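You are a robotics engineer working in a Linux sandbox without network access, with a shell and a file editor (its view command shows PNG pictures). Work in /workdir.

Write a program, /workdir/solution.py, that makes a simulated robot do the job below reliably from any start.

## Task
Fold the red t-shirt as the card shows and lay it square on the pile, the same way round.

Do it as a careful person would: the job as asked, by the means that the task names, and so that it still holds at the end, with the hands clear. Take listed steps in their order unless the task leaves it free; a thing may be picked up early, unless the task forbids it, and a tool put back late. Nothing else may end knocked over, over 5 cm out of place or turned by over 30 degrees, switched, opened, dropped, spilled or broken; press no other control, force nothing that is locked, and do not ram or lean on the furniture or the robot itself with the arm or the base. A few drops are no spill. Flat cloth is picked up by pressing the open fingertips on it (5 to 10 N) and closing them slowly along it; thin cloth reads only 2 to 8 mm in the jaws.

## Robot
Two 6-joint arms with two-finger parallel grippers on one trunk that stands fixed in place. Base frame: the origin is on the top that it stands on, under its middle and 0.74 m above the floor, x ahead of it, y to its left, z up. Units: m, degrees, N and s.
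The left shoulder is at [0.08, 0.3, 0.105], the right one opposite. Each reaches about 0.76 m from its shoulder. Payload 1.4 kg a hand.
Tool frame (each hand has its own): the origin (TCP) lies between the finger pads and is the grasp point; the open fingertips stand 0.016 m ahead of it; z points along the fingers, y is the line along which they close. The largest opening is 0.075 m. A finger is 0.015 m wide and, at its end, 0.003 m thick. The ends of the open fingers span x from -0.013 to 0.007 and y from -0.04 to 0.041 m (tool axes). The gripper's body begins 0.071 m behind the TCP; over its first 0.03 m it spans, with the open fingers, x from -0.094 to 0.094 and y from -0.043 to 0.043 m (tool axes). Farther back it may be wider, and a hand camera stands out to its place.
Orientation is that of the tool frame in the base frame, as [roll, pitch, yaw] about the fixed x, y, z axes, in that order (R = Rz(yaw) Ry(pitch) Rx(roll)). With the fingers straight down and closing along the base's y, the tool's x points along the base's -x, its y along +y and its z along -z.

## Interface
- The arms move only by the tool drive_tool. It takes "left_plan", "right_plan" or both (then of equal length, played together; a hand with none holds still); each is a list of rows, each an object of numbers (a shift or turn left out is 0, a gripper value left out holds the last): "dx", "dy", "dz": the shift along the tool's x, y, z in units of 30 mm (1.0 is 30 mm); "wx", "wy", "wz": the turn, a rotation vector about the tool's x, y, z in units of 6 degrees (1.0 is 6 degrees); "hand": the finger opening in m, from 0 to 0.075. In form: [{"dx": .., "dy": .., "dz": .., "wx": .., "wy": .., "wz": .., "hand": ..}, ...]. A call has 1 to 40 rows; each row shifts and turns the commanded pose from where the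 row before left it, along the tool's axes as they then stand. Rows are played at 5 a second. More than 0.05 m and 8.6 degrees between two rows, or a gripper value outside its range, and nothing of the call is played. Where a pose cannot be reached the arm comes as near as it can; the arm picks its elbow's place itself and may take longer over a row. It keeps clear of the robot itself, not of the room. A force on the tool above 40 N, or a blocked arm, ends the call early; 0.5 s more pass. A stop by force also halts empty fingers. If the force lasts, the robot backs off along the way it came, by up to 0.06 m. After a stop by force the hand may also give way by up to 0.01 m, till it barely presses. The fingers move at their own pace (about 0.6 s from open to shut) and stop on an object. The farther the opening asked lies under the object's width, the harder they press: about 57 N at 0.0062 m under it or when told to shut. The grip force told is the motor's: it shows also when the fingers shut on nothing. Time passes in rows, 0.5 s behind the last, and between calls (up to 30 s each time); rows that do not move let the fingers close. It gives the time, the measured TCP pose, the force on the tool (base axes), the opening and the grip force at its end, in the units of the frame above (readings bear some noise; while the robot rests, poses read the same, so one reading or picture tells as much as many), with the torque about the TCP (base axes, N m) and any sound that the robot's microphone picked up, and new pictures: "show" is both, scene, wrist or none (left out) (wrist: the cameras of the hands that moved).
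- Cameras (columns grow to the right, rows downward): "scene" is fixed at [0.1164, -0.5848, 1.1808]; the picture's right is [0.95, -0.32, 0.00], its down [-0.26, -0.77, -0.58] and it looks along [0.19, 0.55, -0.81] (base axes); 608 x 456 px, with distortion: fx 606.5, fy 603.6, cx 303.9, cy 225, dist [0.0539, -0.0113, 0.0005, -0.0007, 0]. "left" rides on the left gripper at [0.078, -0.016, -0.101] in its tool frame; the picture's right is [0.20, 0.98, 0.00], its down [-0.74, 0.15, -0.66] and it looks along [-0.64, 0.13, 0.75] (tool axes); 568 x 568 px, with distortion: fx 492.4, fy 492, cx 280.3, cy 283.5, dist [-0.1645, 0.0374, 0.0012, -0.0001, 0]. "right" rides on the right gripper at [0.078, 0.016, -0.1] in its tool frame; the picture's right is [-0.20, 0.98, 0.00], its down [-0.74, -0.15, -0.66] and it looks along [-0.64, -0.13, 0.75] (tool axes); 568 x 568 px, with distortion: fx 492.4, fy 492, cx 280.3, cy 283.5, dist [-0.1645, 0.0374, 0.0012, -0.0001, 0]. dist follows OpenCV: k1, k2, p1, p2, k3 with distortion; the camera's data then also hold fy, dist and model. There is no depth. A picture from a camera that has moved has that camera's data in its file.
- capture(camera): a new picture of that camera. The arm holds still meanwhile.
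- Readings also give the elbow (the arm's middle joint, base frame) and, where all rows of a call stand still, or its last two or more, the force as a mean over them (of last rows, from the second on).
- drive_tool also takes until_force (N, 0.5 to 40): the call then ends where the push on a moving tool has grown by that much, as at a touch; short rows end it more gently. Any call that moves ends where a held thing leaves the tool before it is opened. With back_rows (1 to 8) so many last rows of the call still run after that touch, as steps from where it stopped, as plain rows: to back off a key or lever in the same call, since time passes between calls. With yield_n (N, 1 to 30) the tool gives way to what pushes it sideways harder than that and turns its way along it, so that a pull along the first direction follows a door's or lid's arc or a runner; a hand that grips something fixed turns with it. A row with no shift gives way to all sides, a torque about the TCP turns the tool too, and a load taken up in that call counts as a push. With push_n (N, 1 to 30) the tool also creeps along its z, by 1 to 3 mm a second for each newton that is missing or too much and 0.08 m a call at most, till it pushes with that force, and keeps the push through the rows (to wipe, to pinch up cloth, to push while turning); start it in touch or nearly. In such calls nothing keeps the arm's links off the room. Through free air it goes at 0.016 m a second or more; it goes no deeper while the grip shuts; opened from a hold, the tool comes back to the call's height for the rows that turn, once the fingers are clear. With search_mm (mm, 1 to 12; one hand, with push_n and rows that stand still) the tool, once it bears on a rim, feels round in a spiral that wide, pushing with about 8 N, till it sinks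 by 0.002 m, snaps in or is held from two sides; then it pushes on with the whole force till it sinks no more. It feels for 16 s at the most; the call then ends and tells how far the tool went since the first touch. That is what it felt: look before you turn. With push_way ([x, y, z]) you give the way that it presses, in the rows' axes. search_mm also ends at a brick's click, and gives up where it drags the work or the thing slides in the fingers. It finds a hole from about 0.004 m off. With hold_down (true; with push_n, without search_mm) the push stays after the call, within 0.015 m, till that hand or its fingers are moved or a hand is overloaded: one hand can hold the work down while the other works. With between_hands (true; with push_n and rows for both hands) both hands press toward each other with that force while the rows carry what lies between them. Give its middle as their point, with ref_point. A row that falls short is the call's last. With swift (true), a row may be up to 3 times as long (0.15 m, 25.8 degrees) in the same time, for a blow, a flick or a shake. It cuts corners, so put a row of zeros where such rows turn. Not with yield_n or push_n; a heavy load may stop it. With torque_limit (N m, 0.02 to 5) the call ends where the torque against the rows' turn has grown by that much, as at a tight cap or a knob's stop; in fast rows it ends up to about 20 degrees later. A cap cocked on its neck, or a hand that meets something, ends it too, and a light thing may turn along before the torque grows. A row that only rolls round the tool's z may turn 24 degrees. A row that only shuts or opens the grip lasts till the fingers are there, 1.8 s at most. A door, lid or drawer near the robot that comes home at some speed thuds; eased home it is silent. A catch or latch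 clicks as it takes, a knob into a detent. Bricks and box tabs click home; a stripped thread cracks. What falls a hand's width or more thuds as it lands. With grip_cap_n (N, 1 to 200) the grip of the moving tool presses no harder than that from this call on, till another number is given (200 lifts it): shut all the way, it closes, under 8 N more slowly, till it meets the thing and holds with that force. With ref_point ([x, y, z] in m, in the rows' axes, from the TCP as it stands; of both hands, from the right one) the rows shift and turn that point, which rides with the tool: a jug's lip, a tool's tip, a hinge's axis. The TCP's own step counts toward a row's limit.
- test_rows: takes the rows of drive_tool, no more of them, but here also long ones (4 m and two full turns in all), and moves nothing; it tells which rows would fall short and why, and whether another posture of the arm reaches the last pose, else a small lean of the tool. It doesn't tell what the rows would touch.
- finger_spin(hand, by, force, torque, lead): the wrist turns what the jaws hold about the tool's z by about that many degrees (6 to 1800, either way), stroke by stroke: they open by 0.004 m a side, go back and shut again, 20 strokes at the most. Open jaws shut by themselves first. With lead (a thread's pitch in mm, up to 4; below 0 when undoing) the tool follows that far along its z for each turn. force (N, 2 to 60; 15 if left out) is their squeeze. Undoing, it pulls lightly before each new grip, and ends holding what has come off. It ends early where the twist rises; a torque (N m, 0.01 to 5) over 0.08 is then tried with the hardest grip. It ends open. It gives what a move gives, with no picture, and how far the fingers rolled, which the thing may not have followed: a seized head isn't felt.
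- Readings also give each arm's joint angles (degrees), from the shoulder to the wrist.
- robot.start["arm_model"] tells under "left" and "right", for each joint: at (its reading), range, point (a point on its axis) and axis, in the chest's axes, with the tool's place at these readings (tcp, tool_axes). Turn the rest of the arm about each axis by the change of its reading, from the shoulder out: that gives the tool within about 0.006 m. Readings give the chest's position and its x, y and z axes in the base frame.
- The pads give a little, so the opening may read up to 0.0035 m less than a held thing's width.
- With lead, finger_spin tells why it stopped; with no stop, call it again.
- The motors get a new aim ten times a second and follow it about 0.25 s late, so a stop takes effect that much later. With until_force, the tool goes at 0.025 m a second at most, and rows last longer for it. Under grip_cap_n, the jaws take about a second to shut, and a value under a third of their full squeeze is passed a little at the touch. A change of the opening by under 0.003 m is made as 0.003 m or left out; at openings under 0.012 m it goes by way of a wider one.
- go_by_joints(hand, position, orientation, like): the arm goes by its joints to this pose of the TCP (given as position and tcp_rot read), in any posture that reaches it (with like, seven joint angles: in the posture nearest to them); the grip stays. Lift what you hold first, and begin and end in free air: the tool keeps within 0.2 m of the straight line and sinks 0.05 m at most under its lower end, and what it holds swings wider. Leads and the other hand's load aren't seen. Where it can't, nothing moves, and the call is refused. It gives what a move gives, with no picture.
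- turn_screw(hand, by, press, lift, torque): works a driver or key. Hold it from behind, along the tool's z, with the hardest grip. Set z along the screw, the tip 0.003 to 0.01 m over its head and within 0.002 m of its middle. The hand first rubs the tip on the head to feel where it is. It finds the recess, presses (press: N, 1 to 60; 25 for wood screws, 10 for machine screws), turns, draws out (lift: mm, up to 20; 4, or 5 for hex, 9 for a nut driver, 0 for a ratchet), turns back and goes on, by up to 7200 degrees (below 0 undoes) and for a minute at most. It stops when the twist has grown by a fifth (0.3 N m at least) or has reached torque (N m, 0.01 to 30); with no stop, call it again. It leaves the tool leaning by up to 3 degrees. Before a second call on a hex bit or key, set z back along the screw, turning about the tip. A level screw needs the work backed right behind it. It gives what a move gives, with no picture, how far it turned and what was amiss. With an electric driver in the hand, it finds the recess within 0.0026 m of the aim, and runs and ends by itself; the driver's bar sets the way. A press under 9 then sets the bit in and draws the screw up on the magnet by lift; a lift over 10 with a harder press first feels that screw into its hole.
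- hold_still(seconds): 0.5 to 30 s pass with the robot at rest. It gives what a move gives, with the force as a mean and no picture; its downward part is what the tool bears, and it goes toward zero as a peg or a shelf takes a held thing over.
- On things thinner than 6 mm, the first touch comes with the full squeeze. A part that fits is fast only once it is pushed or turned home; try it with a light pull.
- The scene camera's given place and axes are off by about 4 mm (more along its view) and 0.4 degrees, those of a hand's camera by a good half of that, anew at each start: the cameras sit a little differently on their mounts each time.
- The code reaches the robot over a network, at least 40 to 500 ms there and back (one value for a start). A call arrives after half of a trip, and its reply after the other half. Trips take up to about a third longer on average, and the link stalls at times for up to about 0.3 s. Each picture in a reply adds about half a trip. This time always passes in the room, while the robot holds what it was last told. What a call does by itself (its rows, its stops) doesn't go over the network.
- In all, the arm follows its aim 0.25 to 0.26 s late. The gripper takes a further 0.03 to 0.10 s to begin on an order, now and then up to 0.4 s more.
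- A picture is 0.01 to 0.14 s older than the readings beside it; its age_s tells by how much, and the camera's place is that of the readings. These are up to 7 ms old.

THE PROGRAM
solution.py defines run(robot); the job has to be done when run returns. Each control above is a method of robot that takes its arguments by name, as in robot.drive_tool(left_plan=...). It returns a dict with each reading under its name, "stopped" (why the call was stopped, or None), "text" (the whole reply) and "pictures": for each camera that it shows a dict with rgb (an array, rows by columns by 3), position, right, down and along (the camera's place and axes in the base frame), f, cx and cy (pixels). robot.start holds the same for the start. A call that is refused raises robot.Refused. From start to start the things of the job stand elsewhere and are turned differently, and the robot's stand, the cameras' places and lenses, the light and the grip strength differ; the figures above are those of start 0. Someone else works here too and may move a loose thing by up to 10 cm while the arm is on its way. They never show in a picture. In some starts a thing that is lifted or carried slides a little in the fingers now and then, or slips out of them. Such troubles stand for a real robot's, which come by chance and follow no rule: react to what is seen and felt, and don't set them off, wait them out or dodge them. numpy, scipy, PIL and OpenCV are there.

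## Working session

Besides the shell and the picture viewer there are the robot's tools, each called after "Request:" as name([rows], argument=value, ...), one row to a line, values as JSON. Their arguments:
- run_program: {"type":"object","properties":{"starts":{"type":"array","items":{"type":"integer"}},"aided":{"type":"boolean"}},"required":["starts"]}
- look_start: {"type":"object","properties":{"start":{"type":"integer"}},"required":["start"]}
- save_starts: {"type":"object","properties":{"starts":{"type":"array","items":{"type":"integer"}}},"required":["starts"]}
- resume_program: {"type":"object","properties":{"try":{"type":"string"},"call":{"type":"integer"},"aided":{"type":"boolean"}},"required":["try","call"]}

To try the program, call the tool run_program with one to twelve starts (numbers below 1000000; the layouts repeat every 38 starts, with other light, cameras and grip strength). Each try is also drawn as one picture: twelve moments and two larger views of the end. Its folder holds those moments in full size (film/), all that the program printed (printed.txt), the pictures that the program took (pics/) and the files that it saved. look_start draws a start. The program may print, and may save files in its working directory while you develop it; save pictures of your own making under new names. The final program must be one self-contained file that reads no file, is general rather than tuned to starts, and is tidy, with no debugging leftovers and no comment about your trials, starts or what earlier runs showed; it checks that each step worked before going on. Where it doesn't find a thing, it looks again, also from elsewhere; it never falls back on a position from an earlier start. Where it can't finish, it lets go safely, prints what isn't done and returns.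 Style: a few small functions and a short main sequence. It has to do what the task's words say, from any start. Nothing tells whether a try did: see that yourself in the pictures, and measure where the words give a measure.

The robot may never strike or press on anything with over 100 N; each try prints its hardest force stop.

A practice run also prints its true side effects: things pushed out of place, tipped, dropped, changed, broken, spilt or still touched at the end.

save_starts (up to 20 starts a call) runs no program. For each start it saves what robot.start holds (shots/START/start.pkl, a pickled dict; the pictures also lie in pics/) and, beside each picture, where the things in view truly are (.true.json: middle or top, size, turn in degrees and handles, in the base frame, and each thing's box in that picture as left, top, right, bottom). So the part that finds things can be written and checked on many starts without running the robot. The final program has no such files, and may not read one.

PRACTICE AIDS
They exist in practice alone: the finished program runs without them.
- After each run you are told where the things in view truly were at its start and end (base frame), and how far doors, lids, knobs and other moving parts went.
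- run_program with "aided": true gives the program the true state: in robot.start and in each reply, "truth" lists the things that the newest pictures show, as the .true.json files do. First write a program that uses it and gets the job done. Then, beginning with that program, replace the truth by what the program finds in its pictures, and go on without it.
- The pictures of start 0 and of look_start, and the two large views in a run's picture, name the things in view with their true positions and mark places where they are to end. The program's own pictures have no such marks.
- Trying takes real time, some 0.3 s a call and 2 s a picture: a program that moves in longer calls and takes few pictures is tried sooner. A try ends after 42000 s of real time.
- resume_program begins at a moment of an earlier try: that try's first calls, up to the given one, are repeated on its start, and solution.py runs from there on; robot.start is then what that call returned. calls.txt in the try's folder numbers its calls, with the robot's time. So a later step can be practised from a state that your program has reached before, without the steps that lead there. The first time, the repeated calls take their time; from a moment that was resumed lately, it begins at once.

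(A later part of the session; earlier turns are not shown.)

View /workdir/tmp/t.png

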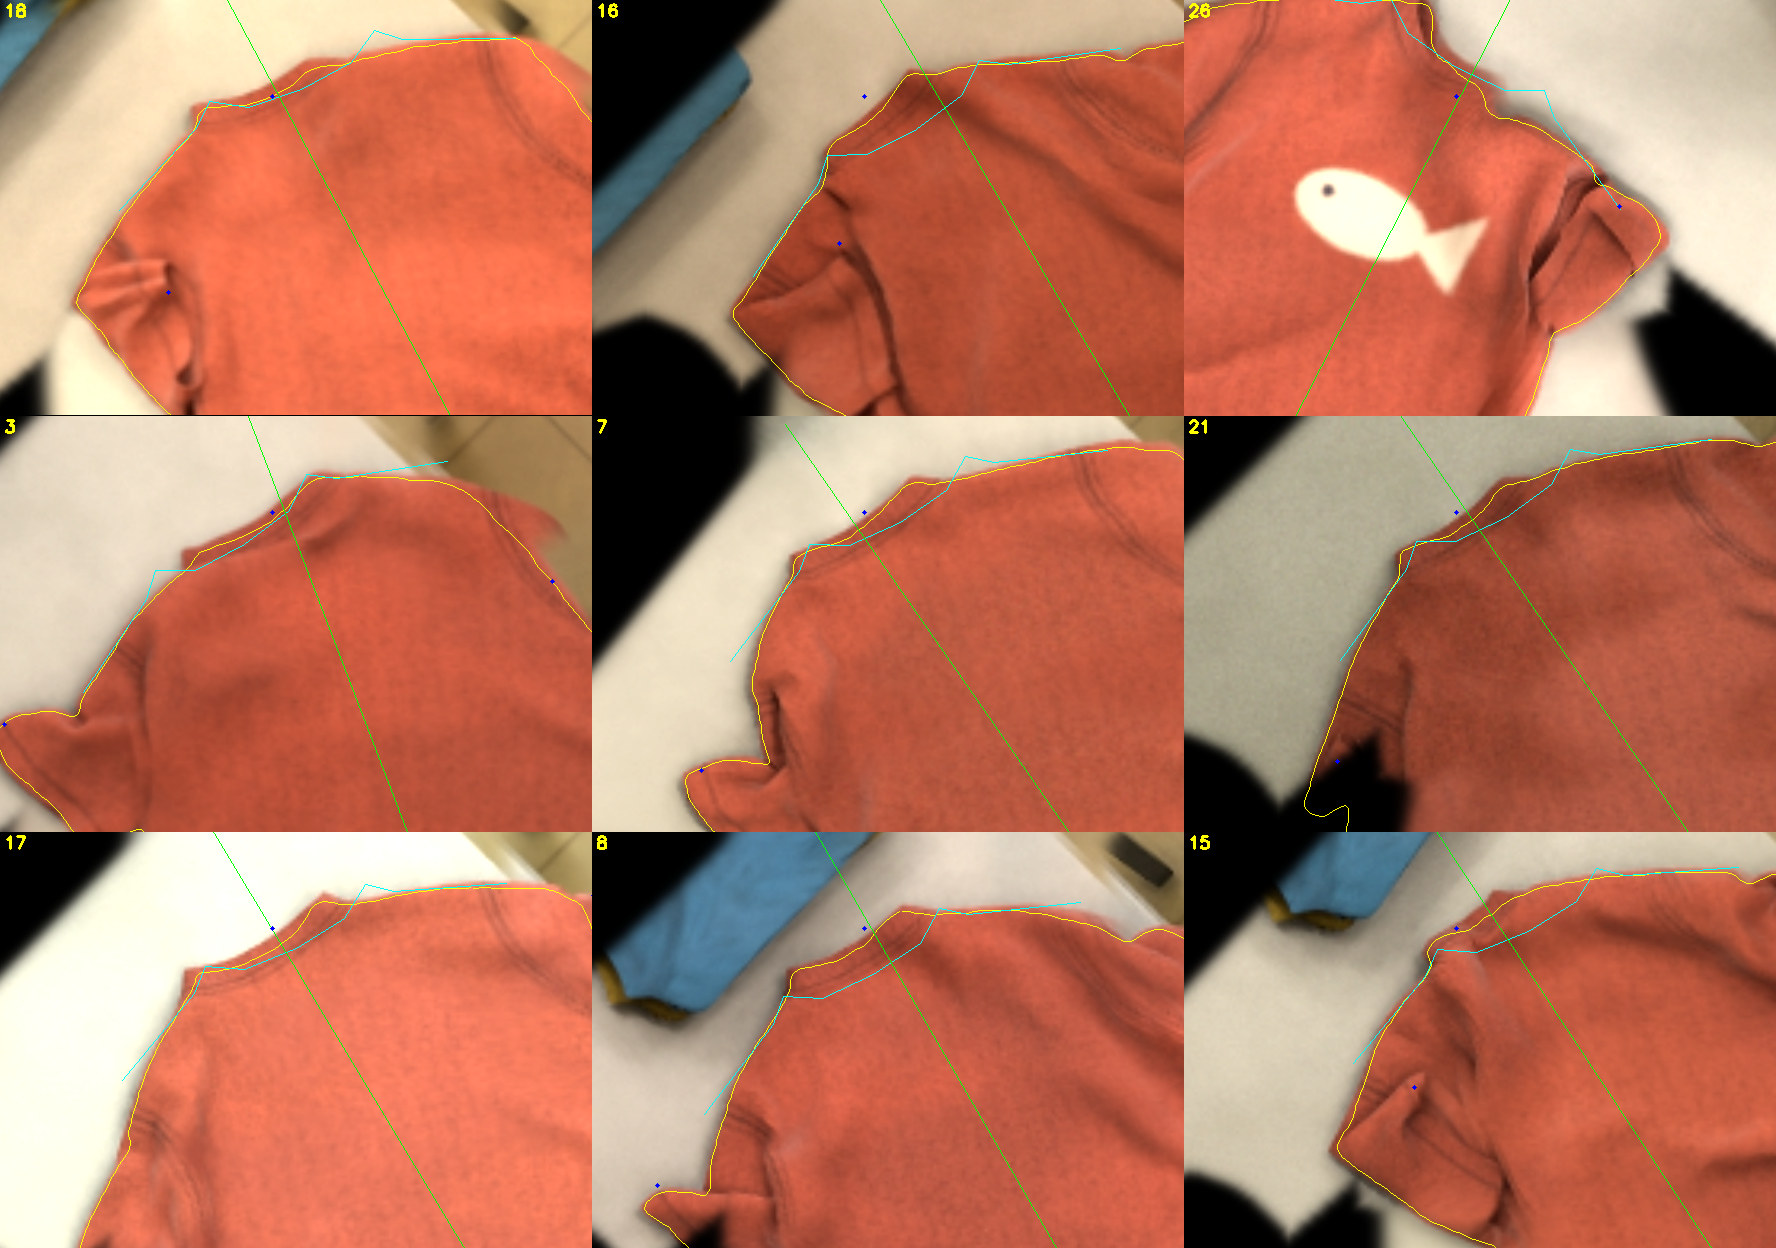

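```bash
cd /workdir/dev; wc -l parts/*.py harness.py plan.py job.py see.py lib.py k3.py E4.py ld.py; cat parts/a_base.py
```

```text
  352 parts/a_base.py
  122 parts/b_cal.py
  141 parts/c_see.py
   91 parts/d_room.py
   37 parts/f_shirt.py
   39 harness.py
  170 plan.py
  172 job.py
   46 see.py
  162 lib.py
   49 k3.py
   26 E4.py
   25 ld.py
 1432 total
"""Fold the red t-shirt as the card shows and lay it square on the pile, the same way round.

Units are metres and degrees. A pose on the table is (x, y, angle). A shirt's frame has its origin in the middle
of the neck line and its x axis from the hem to the collar; a folded shirt's origin is its middle.
"""
from dataclasses import dataclass

import cv2
import numpy as np
from scipy import ndimage
from scipy.spatial import cKDTree
from scipy.spatial.transform import Rotation

UP = np.array([0, 0, 1.0])


class Failed(Exception):
    """A step did not leave the shirt as it should."""


class Missed(Failed):
    """A step did not get hold of the shirt, which still lies as it did."""


# ---------------------------------------------------------------------------------------------------- geometry

def vec(x, y=0.0, z=0.0):
    return np.array([x, y, z], float)


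def dot(a, b):
    return (a * b).sum(-1)


def norm(v):
    return np.linalg.norm(v, axis=-1)


def unit(v):
    return v / np.maximum(norm(v), 1e-9)[..., None]


def level(v):
    return v * [1, 1, 0]


def wrap(angle):
    return (angle + 180) % 360 - 180


def toward(angle):
    a = np.radians(angle)
    return np.stack([np.cos(a), np.sin(a), np.zeros_like(a)], -1)


def bearing(v):
    return np.degrees(np.arctan2(v[..., 1], v[..., 0]))


def turn(axis, angle=1.0):
    v = np.asarray(axis) * np.radians(angle)[..., None]
    return Rotation.from_rotvec(v.reshape(-1, 3)).as_matrix().reshape(v.shape[:-1] + (3, 3))


def put(pose, points):
    """Points given in the frame of a pose (or of many poses), in the base frame."""
    p = np.asarray(points, float)
    g = np.reshape(pose, np.shape(pose)[:-1] + (1,) * (p.ndim - 1) + (3,))
    c, s = np.cos(np.radians(g[..., 2])), np.sin(np.radians(g[..., 2]))
    x, y = g[..., 0] + c * p[..., 0] - s * p[..., 1], g[..., 1] + s * p[..., 0] + c * p[..., 1]
    return np.stack([x, y, 0 * x + (p[..., 2] if p.shape[-1] == 3 else 0)], -1)


def local(pose, points):
    """Points of the base frame, in the frame of a pose."""
    return put((0, 0, -pose[2]), points[..., :2] - pose[:2])


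def shifted(pose, x, y=0.0, angle=0.0):
    return np.r_[put(pose, (x, y))[:2], wrap(pose[2] + angle)]


def off_line(p, a, b):
    """Distance of p from the segment ab."""
    d = b - a
    return norm(p - a - d * np.clip(dot(p - a, d) / (dot(d, d) + 1e-9), 0, 1)[..., None])


def excess(x, scale):
    """A cost that is nil up to zero and rises steeply past scale."""
    return (np.maximum(x, 0) / scale) ** 3


def grid(*axes):
    return np.stack(np.meshgrid(*axes), -1).reshape(-1, len(axes)).astype(float)


# -------------------------------------------------------------------------------------------------- kinematics

HANDS = ("left", "right")
SIDE = {"left": 1, "right": -1}
BASE = {hand: vec(0.06, 0.3 * SIDE[hand], 0.105) for hand in HANDS}
UPPER_ARM, FOREARM, CRANK = 0.264, 0.2522, 13.76
LOW, HIGH = np.array([-145, -37, 14, -88, -88, -118.0]), np.array([145, 118, 175, 88, 88, 118.0])
TIP = vec(-0.003, 0, 0.016)
HAND_BALLS = np.array([(0, y, -0.016, 0.015) for y in (-0.025, 0.025)]
                      + [(-0.007, y, -0.056, 0.025) for y in (-0.025, 0.025)]
                      + [(x, y, -0.101, 0.02) for x in (-0.075, -0.027, 0.023, 0.081) for y in (-0.025, 0.025)]
                      + [(0.085, 0, -0.121, 0.03), (-0.041, 0, -0.141, 0.035), (-0.041, 0, -0.181, 0.035)])
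RADII = np.array([0.02, 0.02, 0.027, 0.027] + [0.02] * 4 + [0.016] * 4 + [0.025, 0.033, 0.037]
                 + [0.04, 0.035, 0.05, 0.042, 0.04, 0.04, 0.042, 0.056, 0.04, 0.04, 0.042, 0.055, 0.045])


def tool(yaw, tilt=0.0):
    """Orientation with the fingers down, closing across yaw and tilted toward it."""
    return turn(UP, yaw) @ turn([0, -1, 0], tilt) @ np.diag([-1.0, 1, -1])


def chain(hand, q):
    """Fingertip place, tool axes, and (shoulder, elbow, forearm end, wrist, wrist axis, elbow axis)."""
    out, across = toward(q[..., 0]), toward(q[..., 0] + 90)
    _, lift, bend, pitch, swing, roll = np.moveaxis(np.radians(q), -1, 0)[..., None]

    def link(angle):
        return np.sin(angle) * out + np.cos(angle) * UP

    slope = lift + bend + pitch
    shoulder = BASE[hand] + 0.02 * out
    elbow = shoulder + UPPER_ARM * link(lift)
    end = elbow + FOREARM * link(lift + bend - np.radians(CRANK))
    wrist, normal = end + 0.075 * link(slope), link(slope + np.pi / 2)
    z = np.cos(swing) * link(slope) + np.sin(swing) * across
    x = np.cos(roll) * normal + np.sin(roll) * np.cross(z, normal)
    axes = np.stack([x, np.cross(z, x), z], -1)
    return wrist + 0.181 * z + 0.041 * x, axes, (shoulder, elbow, end, wrist, normal, across)


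def joints_for(hand, tip, axes, offset=0.0):
    """Joint angles for a fingertip pose, and their margin to the arm's limits."""
    x, z = axes[..., 0], axes[..., 2]
    wrist = tip - 0.181 * z - 0.041 * x - BASE[hand]
    out, across = toward(bearing(wrist)), toward(bearing(wrist) + 90)
    slope = (np.arctan2(dot(z, out), z[..., 2]) + 0.4 * np.pi) % (2 * np.pi) - 0.4 * np.pi
    normal = np.cos(slope)[..., None] * out - np.sin(slope)[..., None] * UP
    u, v = dot(wrist, out) - 0.02 - 0.075 * np.sin(slope), wrist[..., 2] - 0.075 * np.cos(slope)
    knee = np.arccos(np.clip((u * u + v * v - UPPER_ARM ** 2 - FOREARM ** 2) / (2 * UPPER_ARM * FOREARM), -1, 1))
    lift = np.arctan2(u, v) - np.arctan2(FOREARM * np.sin(knee), UPPER_ARM + FOREARM * np.cos(knee))
    bend = knee + np.radians(CRANK)
    swing = np.arcsin(np.clip(dot(z, across), -1, 1))
    roll = np.arctan2(dot(np.cross(normal, x), z), dot(normal, x))
    q = np.degrees(np.stack([np.radians(bearing(wrist)), lift, bend, slope - lift - bend, swing, roll], -1))
    margin = np.minimum(q - offset - LOW, HIGH - q + offset).min(-1)
    return q, np.minimum(margin, (UPPER_ARM + FOREARM - np.hypot(u, v)) * 500)


def reach(hand, tip, axes, offset=0.0):
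    """Joint angles for a pose, with the tool tilted no more than the arm needs."""
    tilts = np.array(sorted(np.arange(-40, 125.0), key=abs))
    q, margin = joints_for(hand, tip, turn(unit(np.cross(tip - BASE[hand], UP)), tilts) @ axes, offset)
    return q[np.argmax(np.minimum(margin, 4))]


def balls(hand, q):
    """Centres of the balls (see RADII) that cover the hand and the arm."""
    tip, axes, (shoulder, elbow, end, wrist, normal, _) = chain(hand, q)
    arm = ([wrist - 0.065 * normal, wrist - 0.05 * normal + (end - wrist) * 2 / 3]
           + [end + (elbow - end) * f for f in np.linspace(0, 1, 6)]
           + [shoulder + (elbow - shoulder) * f for f in (0.75, 0.5, 0.25, 0)] + [BASE[hand] - 0.06 * UP + 0 * tip])
    held = tip[..., None, :] + HAND_BALLS[:, :3] @ np.swapaxes(axes, -1, -2)
    return np.concatenate([held, np.stack(arm, -2)], -2).astype(np.float32)


def gap(a, b):
    """Clearance between the balls of the two arms."""
    a, b = a[..., :26, :], b[..., :26, :]
    square = dot(a, a)[..., None] + dot(b, b)[..., None, :] - 2 * a @ np.swapaxes(b, -1, -2)
    return (np.sqrt(np.abs(square)) - RADII[:26, None] - RADII[:26]).min((-1, -2))


def own_gap(b):
    """Clearance of an arm's balls from the trunk, the arms' feet and its own upper arm."""
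    x, y, z = b[..., 0], np.abs(b[..., 1]), b[..., 2]
    trunk = np.minimum(np.hypot(x, y) - 0.016, np.sqrt(x * x + y * y + (z - 0.02) ** 2) - 0.066) - RADII
    feet = np.sqrt((x - 0.06) ** 2 + (y - np.clip(y, 0.23, 0.37)) ** 2 + z * z) - 0.056 - RADII
    arm = norm(b[..., :15, None, :] - b[..., None, -5:, :]) - RADII[:15, None] - RADII[-5:]
    return np.min([trunk.min(-1), feet[..., :15].min(-1), arm.min((-1, -2))], 0)


def levers(hand, q, back=0.0):
    """Each joint's lever for a downward force at the fingertips, or a little back from them."""
    tip, axes, (shoulder, elbow, end, wrist, normal, across) = chain(hand, q)
    pivots = ((shoulder, UP), (shoulder, across), (elbow, across), (end, across), (wrist, -normal), (wrist, axes[:, 2]))
    point = tip + (wrist + 0.06 * axes[:, 2] - tip) * back
    return np.array([dot(np.cross(point - origin, -UP), axis) for origin, axis in pivots])


def sag(hand, q):
    """How far the joints give under the hand's weight, unseen by their motors."""
    return levers(hand, q, 1.0) * [0, 1.8 * np.sin(np.radians(q[0])) ** 2, 0, 3.6, 10.8, 0]


def posed(hand, q, errors):
    """True fingertip pose at the read joint angles q."""
    tip, axes, _ = chain(hand, q + errors[:6] + sag(hand, q))
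    return tip + vec(*errors[12:]), axes


# ------------------------------------------------------------------------------------------------------ motion

FRICTION = np.array([0.4, 0.9, 0.6, 0.6, 0.55, 0.45])
PLAY = np.array([0.14, 0.03, 0.03, 0.05, 0.07, 0.11])
STIFFNESS = np.array([80, 80, 80, 30, 10, 10.0])
PARKED = np.array([0, -35, 110, 75, 0, 0.0])


@dataclass
class Step:
    """goals gives each hand joint angles, a (tip, axes) pair to go to in a line, or None to stay."""
    goals: dict
    opening: float = None
    speed: float = 0.25
    spin: float = 80
    rows: int = 0
    press: float = 0


class Arms:
    """Drives both arms to true poses, making up for the joints' friction, give and calibration errors."""

    def __init__(self, robot):
        self.robot, self.reply = robot, robot.start
        self.q, self.sent, self.way, self.push, self.unhidden = {}, {}, {}, {}, {}
        self.errors = {hand: np.zeros(14) for hand in HANDS}
        for hand in HANDS:
            self.sync(hand)

    def read(self, hand):
        side = SIDE[hand]
        angles = np.delete(self.reply[hand + "_joint angles"], 2) - [0, 0, 0, 0, 90, 0]
        return angles * [-side, 1, 1, 1, side, -side]

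    def sync(self, hand):
        self.q[hand], self.way[hand], self.push[hand] = self.read(hand), np.zeros(6), 0.0
        self.sent[hand] = chain(hand, self.q[hand])[:2]

    def angles(self, hand):
        return self.read(hand) - PLAY * self.way[hand]

    def pose(self, hand):
        return posed(hand, self.angles(hand), self.errors[hand])

    def span(self):
        return norm(self.pose("left")[0] - self.pose("right")[0])

    def holds(self, hand):
        return 0.001 < self.reply[hand + "_opening"] and self.reply[hand + "_grasp_force"] > 5

    def solve(self, hand, tip, axes):
        q = reach(hand, tip - vec(*self.errors[hand][12:]), axes, self.errors[hand][:6])
        return q - self.errors[hand][:6] - sag(hand, q)

    def path(self, hand, goal):
        """Joint angles as a function of the share of the way to the goal."""
        q = self.q[hand]
        if not isinstance(goal, tuple):
            return lambda share: q + (goal - q) * share
        tip, axes = posed(hand, q, self.errors[hand])
        end = posed(hand, self.solve(hand, *goal), self.errors[hand])[1]
        swing = Rotation.from_matrix(end @ axes.T).as_rotvec(degrees=True)
        return lambda share: self.solve(hand, tip + (goal[0] - tip) * share, turn(swing, share) @ axes)

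    def row(self, hand):
        """The drive_tool row that takes the hand's command to its present aim."""
        give = np.degrees(self.push[hand] * levers(hand, self.q[hand]) / STIFFNESS)
        tip, axes = self.sent[hand]
        new_tip, new_axes = self.sent[hand] = chain(hand, self.q[hand] + FRICTION * self.way[hand] + give)[:2]
        shift = axes.T @ (new_tip - new_axes @ TIP - tip) + TIP
        return np.r_[shift / 0.03, Rotation.from_matrix(axes.T @ new_axes).as_rotvec(degrees=True) / 6]

    def rows(self, step, hands):
        """Yields, row by row, what each hand is told during a step."""
        paths = {hand: self.path(hand, goal) for hand, goal in step.goals.items() if goal is not None}
        count = max([step.rows or rows_needed(hand, path, step) for hand, path in paths.items()], default=1)
        for i in range(count):
            for hand, path in paths.items():
                q = path((i + 1) / count)
                self.way[hand] = np.clip(self.way[hand] + (q - self.q[hand]) / 0.7, -1, 1)
                self.push[hand] += (step.press - self.push[hand]) / (count - i)
                self.q[hand] = q
            told = {hand: dict(zip(("dx", "dy", "dz", "wx", "wy", "wz"), self.row(hand).tolist())) for hand in hands}
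            if step.opening is not None and i == 0:
                for hand in step.goals:
                    told[hand]["hand"] = float(step.opening)
            yield told

    def go(self, *steps, show="none"):
        """Plays the steps; raises Failed if the arms did not get to their end."""
        hands = [hand for hand in HANDS if any(hand in step.goals for step in steps)]
        rows = [row for step in steps for row in self.rows(step, hands)]
        swift = any(too_long(row[hand]) for row in rows for hand in hands)
        for first in range(0, len(rows), 40):
            plans = {hand + "_plan": [row[hand] for row in rows[first:first + 40]] for hand in hands}
            try:
                self.reply = self.robot.drive_tool(**plans, swift=swift, show=show)
                trouble = self.reply["stopped"]
            except self.robot.Refused as refusal:
                trouble = str(refusal)
            if trouble or "out of reach" in self.reply["text"]:
                short = max(norm(chain(h, self.q[h])[0] - chain(h, self.read(h))[0]) for h in hands)
                for hand in hands:
                    self.sync(hand)
                if trouble or short > 0.03:
                    raise Failed(trouble or "a pose was out of reach")
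                return

    def park(self, *hands):
        self.go(Step(dict.fromkeys(hands or HANDS, PARKED), opening=0.075))

    def view(self, hand):
        """The hand's newest picture with the camera's true place."""
        picture = self.reply["pictures"][hand]
        tip, axes = chain(hand, self.read(hand))[:2]
        camera = np.array([picture["right"], picture["down"], picture["along"]]).T
        return self.placed({**picture, "hand": hand, "q": self.angles(hand),
                            "mount": (axes.T @ (picture["position"] - tip), axes.T @ camera)})

    def placed(self, view):
        eye, axes = camera_pose(view, self.errors[view["hand"]])
        return {**view, "eye": eye, "axes": axes, "unhidden": self.unhidden.get(view["hand"])}

    def tour(self, hand, postures):
        """Takes a picture at each posture and parks the arm again."""
        views = []
        for q in postures:
            self.go(Step({hand: q}), show="wrist")
            views.append(self.view(hand))
        self.park(hand)
        return views


def rows_needed(hand, path, step):
    tips, axes, _ = chain(hand, np.array([path(share) for share in np.linspace(0, 1, 7)]))
    turns = np.degrees(Rotation.from_matrix(np.swapaxes(axes[:-1], 1, 2) @ axes[1:]).magnitude())
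    seconds = 6 * max(norm(np.diff(tips, axis=0)).max() / step.speed, turns.max() / step.spin)
    return max(1, int(np.ceil(5 * seconds - 1e-6)))


def too_long(row):
    """Whether a row needs drive_tool's swift mode."""
    return bool(norm([row["dx"], row["dy"], row["dz"]]) > 1.65 or norm([row["wx"], row["wy"], row["wz"]]) > 1.41)
```

```bash
cd /workdir/dev; cat parts/b_cal.py parts/c_see.py
```

```text
# ------------------------------------------------------------------------------------------------- calibration

# Spread of an arm's errors: six joint offsets, the turn and the shift of its camera, the shift of its foot.
ERROR_SPREAD = np.array([0.5, 0.15, 0.15, 3, 2, 3] + [0.25] * 3 + [0.0015] * 3 + [0.008] * 2)
TABLE_VIEWS = np.array([[22, -15, 88, 76, -45, -110], [-5, -5, 85, 72, -45, -110], [-12, -25, 95, 78, -45, -110]])
ROOM_VIEWS = np.array([[-19, 3, 85, 66, -27, -80], [0, -15, 83, 78, -59, -100], [4, -13, 101, 76, -10, -90],
                       [14, -29, 95, 74, 14, -97], [7, -27, 86, 78, 11, -87], [14, -28, 83, 79, 34, -101],
                       [-25, -27, 103, 77, 51, -99]])


def mirrored(hand, postures):
    """Postures of the left arm, for either arm."""
    return postures * np.array([SIDE[hand], 1, 1, 1, SIDE[hand], SIDE[hand]], float)


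def camera_pose(view, errors):
    tip, axes = posed(view["hand"], view["q"], errors)
    return tip + axes @ (view["mount"][0] + errors[9:12]), axes @ view["mount"][1] @ turn(errors[6:9])


def largest(mask, weight=1.0):
    """The connected part of a mask that has the most weight."""
    labels = ndimage.label(mask)[0]
    return (labels == np.bincount(labels.ravel(), (mask * weight).ravel()).argmax()) & mask


def unhidden(views):
    """The pixels of a hand's camera that its own dark fingers leave free."""
    bright = np.percentile([cv2.blur(view["rgb"], (5, 5)).max(2) for view in views], 85, axis=0)
    fingers = np.maximum.accumulate(largest(bright < 0.6 * np.median(bright[:len(bright) // 2])), 0)
    return cv2.dilate(fingers.astype(np.uint8), np.ones((13, 13))) == 0


def features(view):
    """Rays (in camera axes) and descriptors of a picture's marked spots."""
    grey = cv2.createCLAHE(3, (6, 6)).apply(cv2.GaussianBlur(view["rgb"][..., 0], (0, 0), 0.8))
    spots, marks = cv2.SIFT_create(1500, contrastThreshold=0.012).detectAndCompute(
        grey, 255 * view["unhidden"].astype(np.uint8))
    if len(spots) < 2:
        return np.ones((2, 3)), np.zeros((2, 128), np.float32)
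    lens = np.array([[view["f"], 0, view["cx"]], [0, view["fy"], view["cy"]], [0, 0, 1]])
    rays = cv2.undistortPointsIter(np.array([[spot.pt] for spot in spots]), lens, np.array(view["dist"]),
                                   None, None, (3, 20, 1e-9))[:, 0]
    return np.c_[rays, np.ones(len(rays))], np.sqrt(marks / marks.sum(1, keepdims=True))


def matches(views):
    """For each pair of views, their numbers and the rays of the spots that both show."""
    found, pairs = [features(view) for view in views], []
    for i, (rays, marks) in enumerate(found):
        for j, (other_rays, other_marks) in enumerate(found[:i]):
            likeness = marks @ other_marks.T
            best, second = likeness.argmax(1), np.partition(likeness, -2, 1)[:, -2]
            mutual = likeness.argmax(0)[best] == np.arange(len(best))
            good = mutual & (1 - likeness.max(1) < 0.6 * (1 - second))
            good &= norm(rays - other_rays[best]) > 0.01
            pairs.append((i, j, rays[good], other_rays[best[good]]))
    return pairs


def consistent(pairs):
    """A sample of the matches that agree on one camera motion per pair of views."""
    kept = []
    for i, j, a, b in pairs:
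        agree = cv2.findEssentialMat(a[:, :2], b[:, :2], np.eye(3), cv2.RANSAC, 0.999, 0.002)[1] if len(a) > 11 else None
        if agree is not None and agree.sum() > max(11, len(a) / 2):
            kept += [(i, j, a[k], b[k]) for k in np.random.default_rng(0).permutation(np.flatnonzero(agree))[:50]]
    if len(kept) < 200:
        raise Failed("the cameras show too little to calibrate the arms")
    return [np.array(column) for column in zip(*kept)]


def fit_errors(views, pairs):
    """The arms' errors that make the rays of matched spots meet."""
    i, j, a, b = consistent(pairs)

    def errors(scaled):
        return dict(zip(HANDS, scaled.reshape(2, -1) * ERROR_SPREAD))

    def misses(scaled):
        eyes, axes = map(np.array, zip(*[camera_pose(view, errors(scaled)[view["hand"]]) for view in views]))
        line, u, w = unit(eyes[j] - eyes[i]), dot(axes[i], a[:, None]), dot(axes[j], b[:, None])
        m, n = np.cross(line, u), np.cross(line, w)
        return dot(m, w) / np.sqrt(dot(m, m) + dot(n, n) + 1e-4) * views[0]["f"]

    scaled, eye = np.zeros(2 * len(ERROR_SPREAD)), np.eye(2 * len(ERROR_SPREAD))
    for round_ in range(10):
        miss = misses(scaled)
        weight = 0.4 / np.sqrt(1 + (miss / max(0.5, 8 / 2 ** round_)) ** 2)
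        slopes = np.array([(misses(scaled + 1e-3 * e) - miss) * weight / 1e-3 for e in eye])
        scaled -= np.linalg.solve(slopes @ slopes.T + eye, slopes @ (miss * weight) + scaled)
    return errors(scaled)


def orbit(hand, centre):
    """Postures that show a thing on the table from several sides."""
    side, postures = SIDE[hand], []
    for swing, z, back, tilt in ((-70, .2, .07, 0), (-35, .15, .08, -10), (0, .2, .1, 0), (35, .15, .08, -10),
                                 (70, .2, .07, 0), (30, .2, .15, 20), (-30, .23, .15, 20)):
        tip = centre - back * toward(bearing(centre - BASE[hand]) + side * swing)
        tip = vec(np.clip(tip[0], 0.19, 0.5), side * np.clip(side * tip[1], -0.15, 0.22), z)
        out = bearing(tip - BASE[hand])
        postures.append(reach(hand, tip, tool(out + np.clip(wrap(bearing(centre - tip) - out), -80, 80), tilt)))
    return postures


def calibrate(arms):
    """Looks round the room and at the shirt, learns the arms' errors, and returns the views and their matches."""
    views = []
    for hand in HANDS:
        views += arms.tour(hand, mirrored(hand, np.r_[TABLE_VIEWS, ROOM_VIEWS]))
        arms.unhidden[hand] = unhidden([view for view in views if view["hand"] == hand])
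    centre = Shape([arms.placed(view) for view in views], is_red, 0.03, doubt=0.5).centre
    for hand in HANDS:
        views += arms.tour(hand, orbit(hand, centre))
        arms.unhidden[hand] = unhidden([view for view in views if view["hand"] == hand])
    views = [arms.placed(view) for view in views]
    pairs = matches(views)
    arms.errors = fit_errors(views, pairs)
    return [arms.placed(view) for view in views], pairs


# ------------------------------------------------------------------------------------------------------ vision

CELL, CORNER = 0.002, 0.85
CELLS = np.stack(np.meshgrid(CORNER - CELL * np.arange(475), CORNER - CELL * np.arange(850), [0.0], indexing="ij"),
                 -1)[:, :, 0].astype(np.float32)


def at(chart, points):
    """A table chart's values in the cells under the points."""
    row, column = [np.clip(((CORNER - points[..., k]) / CELL + 0.5).astype(int), 0, chart.shape[k] - 1) for k in (0, 1)]
    return chart[row, column]


def depth_in(mask):
    """Distance of each cell from the mask's border, negative outside."""
    inside, outside = [cv2.distanceTransform(m.astype(np.uint8), cv2.DIST_L2, 5) for m in (mask, ~mask)]
    return (np.maximum(inside - 0.5, 0) - np.maximum(outside - 0.5, 0)) * CELL


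def from_above(view, image, z):
    """An image of a view, charted onto the level plane at height z."""
    ray = (CELLS + (z * UP - view["eye"]).astype(np.float32)) @ view["axes"].astype(np.float32)
    x, y = [ray[..., k] / np.maximum(ray[..., 2], 1e-3) for k in (0, 1)]
    k1, k2, p1, p2, _ = map(float, view["dist"])
    r = np.minimum(x * x + y * y, 1.2)
    bulge = 1 + k1 * r + k2 * r * r
    column = view["cx"] + view["f"] * (x * bulge + 2 * p1 * x * y + p2 * (r + 2 * x * x))
    row = view["cy"] + view["fy"] * (y * bulge + p1 * (r + 2 * y * y) + 2 * p2 * x * y)
    column, row = np.clip([column, row], -2, 2000).astype(np.float32)
    return cv2.remap(image.astype(np.float32), column, row, cv2.INTER_LINEAR)


def tints(view, blur=0.8):
    """Logarithms of red over green, blue over green, and green."""
    red, green, blue = np.moveaxis(np.log(cv2.GaussianBlur(view["rgb"], (0, 0), blur).astype(np.float32) + 4), -1, 0)
    return red - green, blue - green, green


def is_red(view):
    return tints(view)[0] > 0.45


def is_blue(view):
    red, blue, _ = tints(view)
    return (blue - red > 0.3) & (blue > -0.1)


def votes(views, test, z):
    """For each cell, how many views pass the test there and how many fail it."""
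    tally = 0
    for view in views:
        passed = test(view)
        tally = tally + from_above(view, np.dstack([passed, ~passed]) & view["unhidden"][..., None], z)
    return tally[..., 0], tally[..., 1]


class Shape:
    """The outline, at height z, of the largest thing that has the tested colour in the views."""

    def __init__(self, views, test, z, doubt=0.0):
        yes, no = votes(views, test, z)
        coloured = ndimage.binary_opening((yes > 0.5) & (no < 0.5 + doubt * yes))
        self.views, self.z, self.unseen = views, z, yes + no < 0.5
        self.mask = ndimage.binary_fill_holes(largest(coloured, yes))
        if self.mask.sum() * CELL ** 2 < 0.005:
            raise Failed("a shirt was not found")
        self.holes = self.mask & (yes < 0.5) & (no > 0.5)
        self.depth, self.centre = depth_in(self.mask), CELLS[self.mask].mean(0, dtype=float)
        cells = max(cv2.findContours(self.mask.astype(np.uint8), cv2.RETR_EXTERNAL, cv2.CHAIN_APPROX_NONE)[0], key=len)
        self.rim = ndimage.gaussian_filter1d(CELLS[cells[:, 0, 1], cells[:, 0, 0]].astype(float), 1.5, 0, mode="wrap")

    def inside(self, points):
        cells = [(CORNER - points[..., k]) / CELL for k in (0, 1)]
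        return ndimage.map_coordinates(self.depth, cells, order=1, mode="nearest")

    def edge(self, point, inward):
        """Where a line through the point, going inward, enters the shape."""
        line = point + np.arange(-0.04, 0.04, 0.001)[:, None] * inward
        within = self.inside(line) > 0
        if within[0] or not within.any():
            raise Failed("the shirt's edge is not where it should be")
        return line[within.argmax()]

    def extreme(self, pose, direction, x=(-1, 1), y=(-1, 1)):
        """The rim's farthest point in a direction, within the given ranges, all in the frame of a pose."""
        p = local(pose, self.rim)
        p = p[(x[0] < p[:, 0]) & (p[:, 0] < x[1]) & (y[0] < p[:, 1]) & (p[:, 1] < y[1])]
        if not len(p):
            raise Failed("the shirt is not where it should be")
        return p[dot(p, vec(*direction)).argmax()]

    def tips(self, radius=0.03):
        """The rim's corners and the directions in which they point."""
        cells = CELLS[self.mask]
        round_ = [cells[near] for near in cKDTree(cells).query_ball_point(self.rim, radius)]
        share = np.array([len(near) for near in round_]) * CELL ** 2 / (np.pi * radius ** 2)
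        corners = np.flatnonzero((share == ndimage.minimum_filter1d(share, 31, mode="wrap")) & (share < 0.42))
        return self.rim[corners], unit(self.rim[corners] - [round_[k].mean(0) for k in corners]), share[corners]

    def misfit(self, poses, points, normals, scale=0.007):
        """From 0 where the outline lies on the rim to 1 where all of it is far off."""
        depths = self.inside(put(poses, np.array([points - 0.006 * normals, points + 0.006 * normals])))
        misses = (depths - [[0.006], [-0.006]]) ** 2
        return (misses / (misses + scale ** 2)).mean((-1, -2))

    def fit(self, outline, near=None, within=(0.1, 0.1, 30)):
        """The pose at which a piece of outline best lies on the rim, and its misfit."""
        points, normals = along(outline)
        if near is None:
            rim, outward = along(self.rim, 0.01)
            k = np.linspace(0, len(points) - 1, 9).astype(int)[1:-1]
            angles = (bearing(outward)[:, None] - bearing(normals[k])).ravel()
            places = np.repeat(rim, len(k), 0) - dot(turn(UP, angles), np.tile(points[k], (len(rim), 1))[:, None])
            poses = np.c_[places[:, :2], angles]
        else:
            offsets = grid(*[np.linspace(-1, 1, 11)] * 3) * within
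            poses = np.c_[put(near, offsets[:, :2])[:, :2], near[2] + offsets[:, 2]]
        middle = points.mean(0)
        poses[:, :2], points = put(poses, middle)[:, :2], points - middle
        poses = poses[np.argsort(self.misfit(poses, points, normals, 0.012))[:12]]
        for size in np.repeat([0.003, 0.0015, 0.0007], 3):
            tried = poses[:, None] + size * grid(*[[0, -1, 1]] * 3) * [1, 1, 400]
            miss = self.misfit(tried, points, normals)
            poses = tried[np.arange(len(poses)), miss.argmin(1)]
        return shifted(poses[miss.min(1).argmin()], *-middle[:2]), miss.min()


def along(corners, step=0.012):
    """Evenly spaced points and outward normals along a line of corners that runs anticlockwise."""
    corners = put((0, 0, 0), corners)
    way = np.r_[0, np.cumsum(norm(np.diff(corners, axis=0)))]
    marks = np.arange(step / 2, way[-1], step)
    behind, points, ahead = [np.stack([np.interp(marks + d, way, c) for c in corners.T], -1)
                             for d in (-step / 2, 0, step / 2)]
    return points, np.cross(unit(ahead - behind), UP)


def box(length, width):
    return np.array([(1, -1), (1, 1), (-1, 1), (-1, -1), (1, -1)]) * (length / 2, width / 2)
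```

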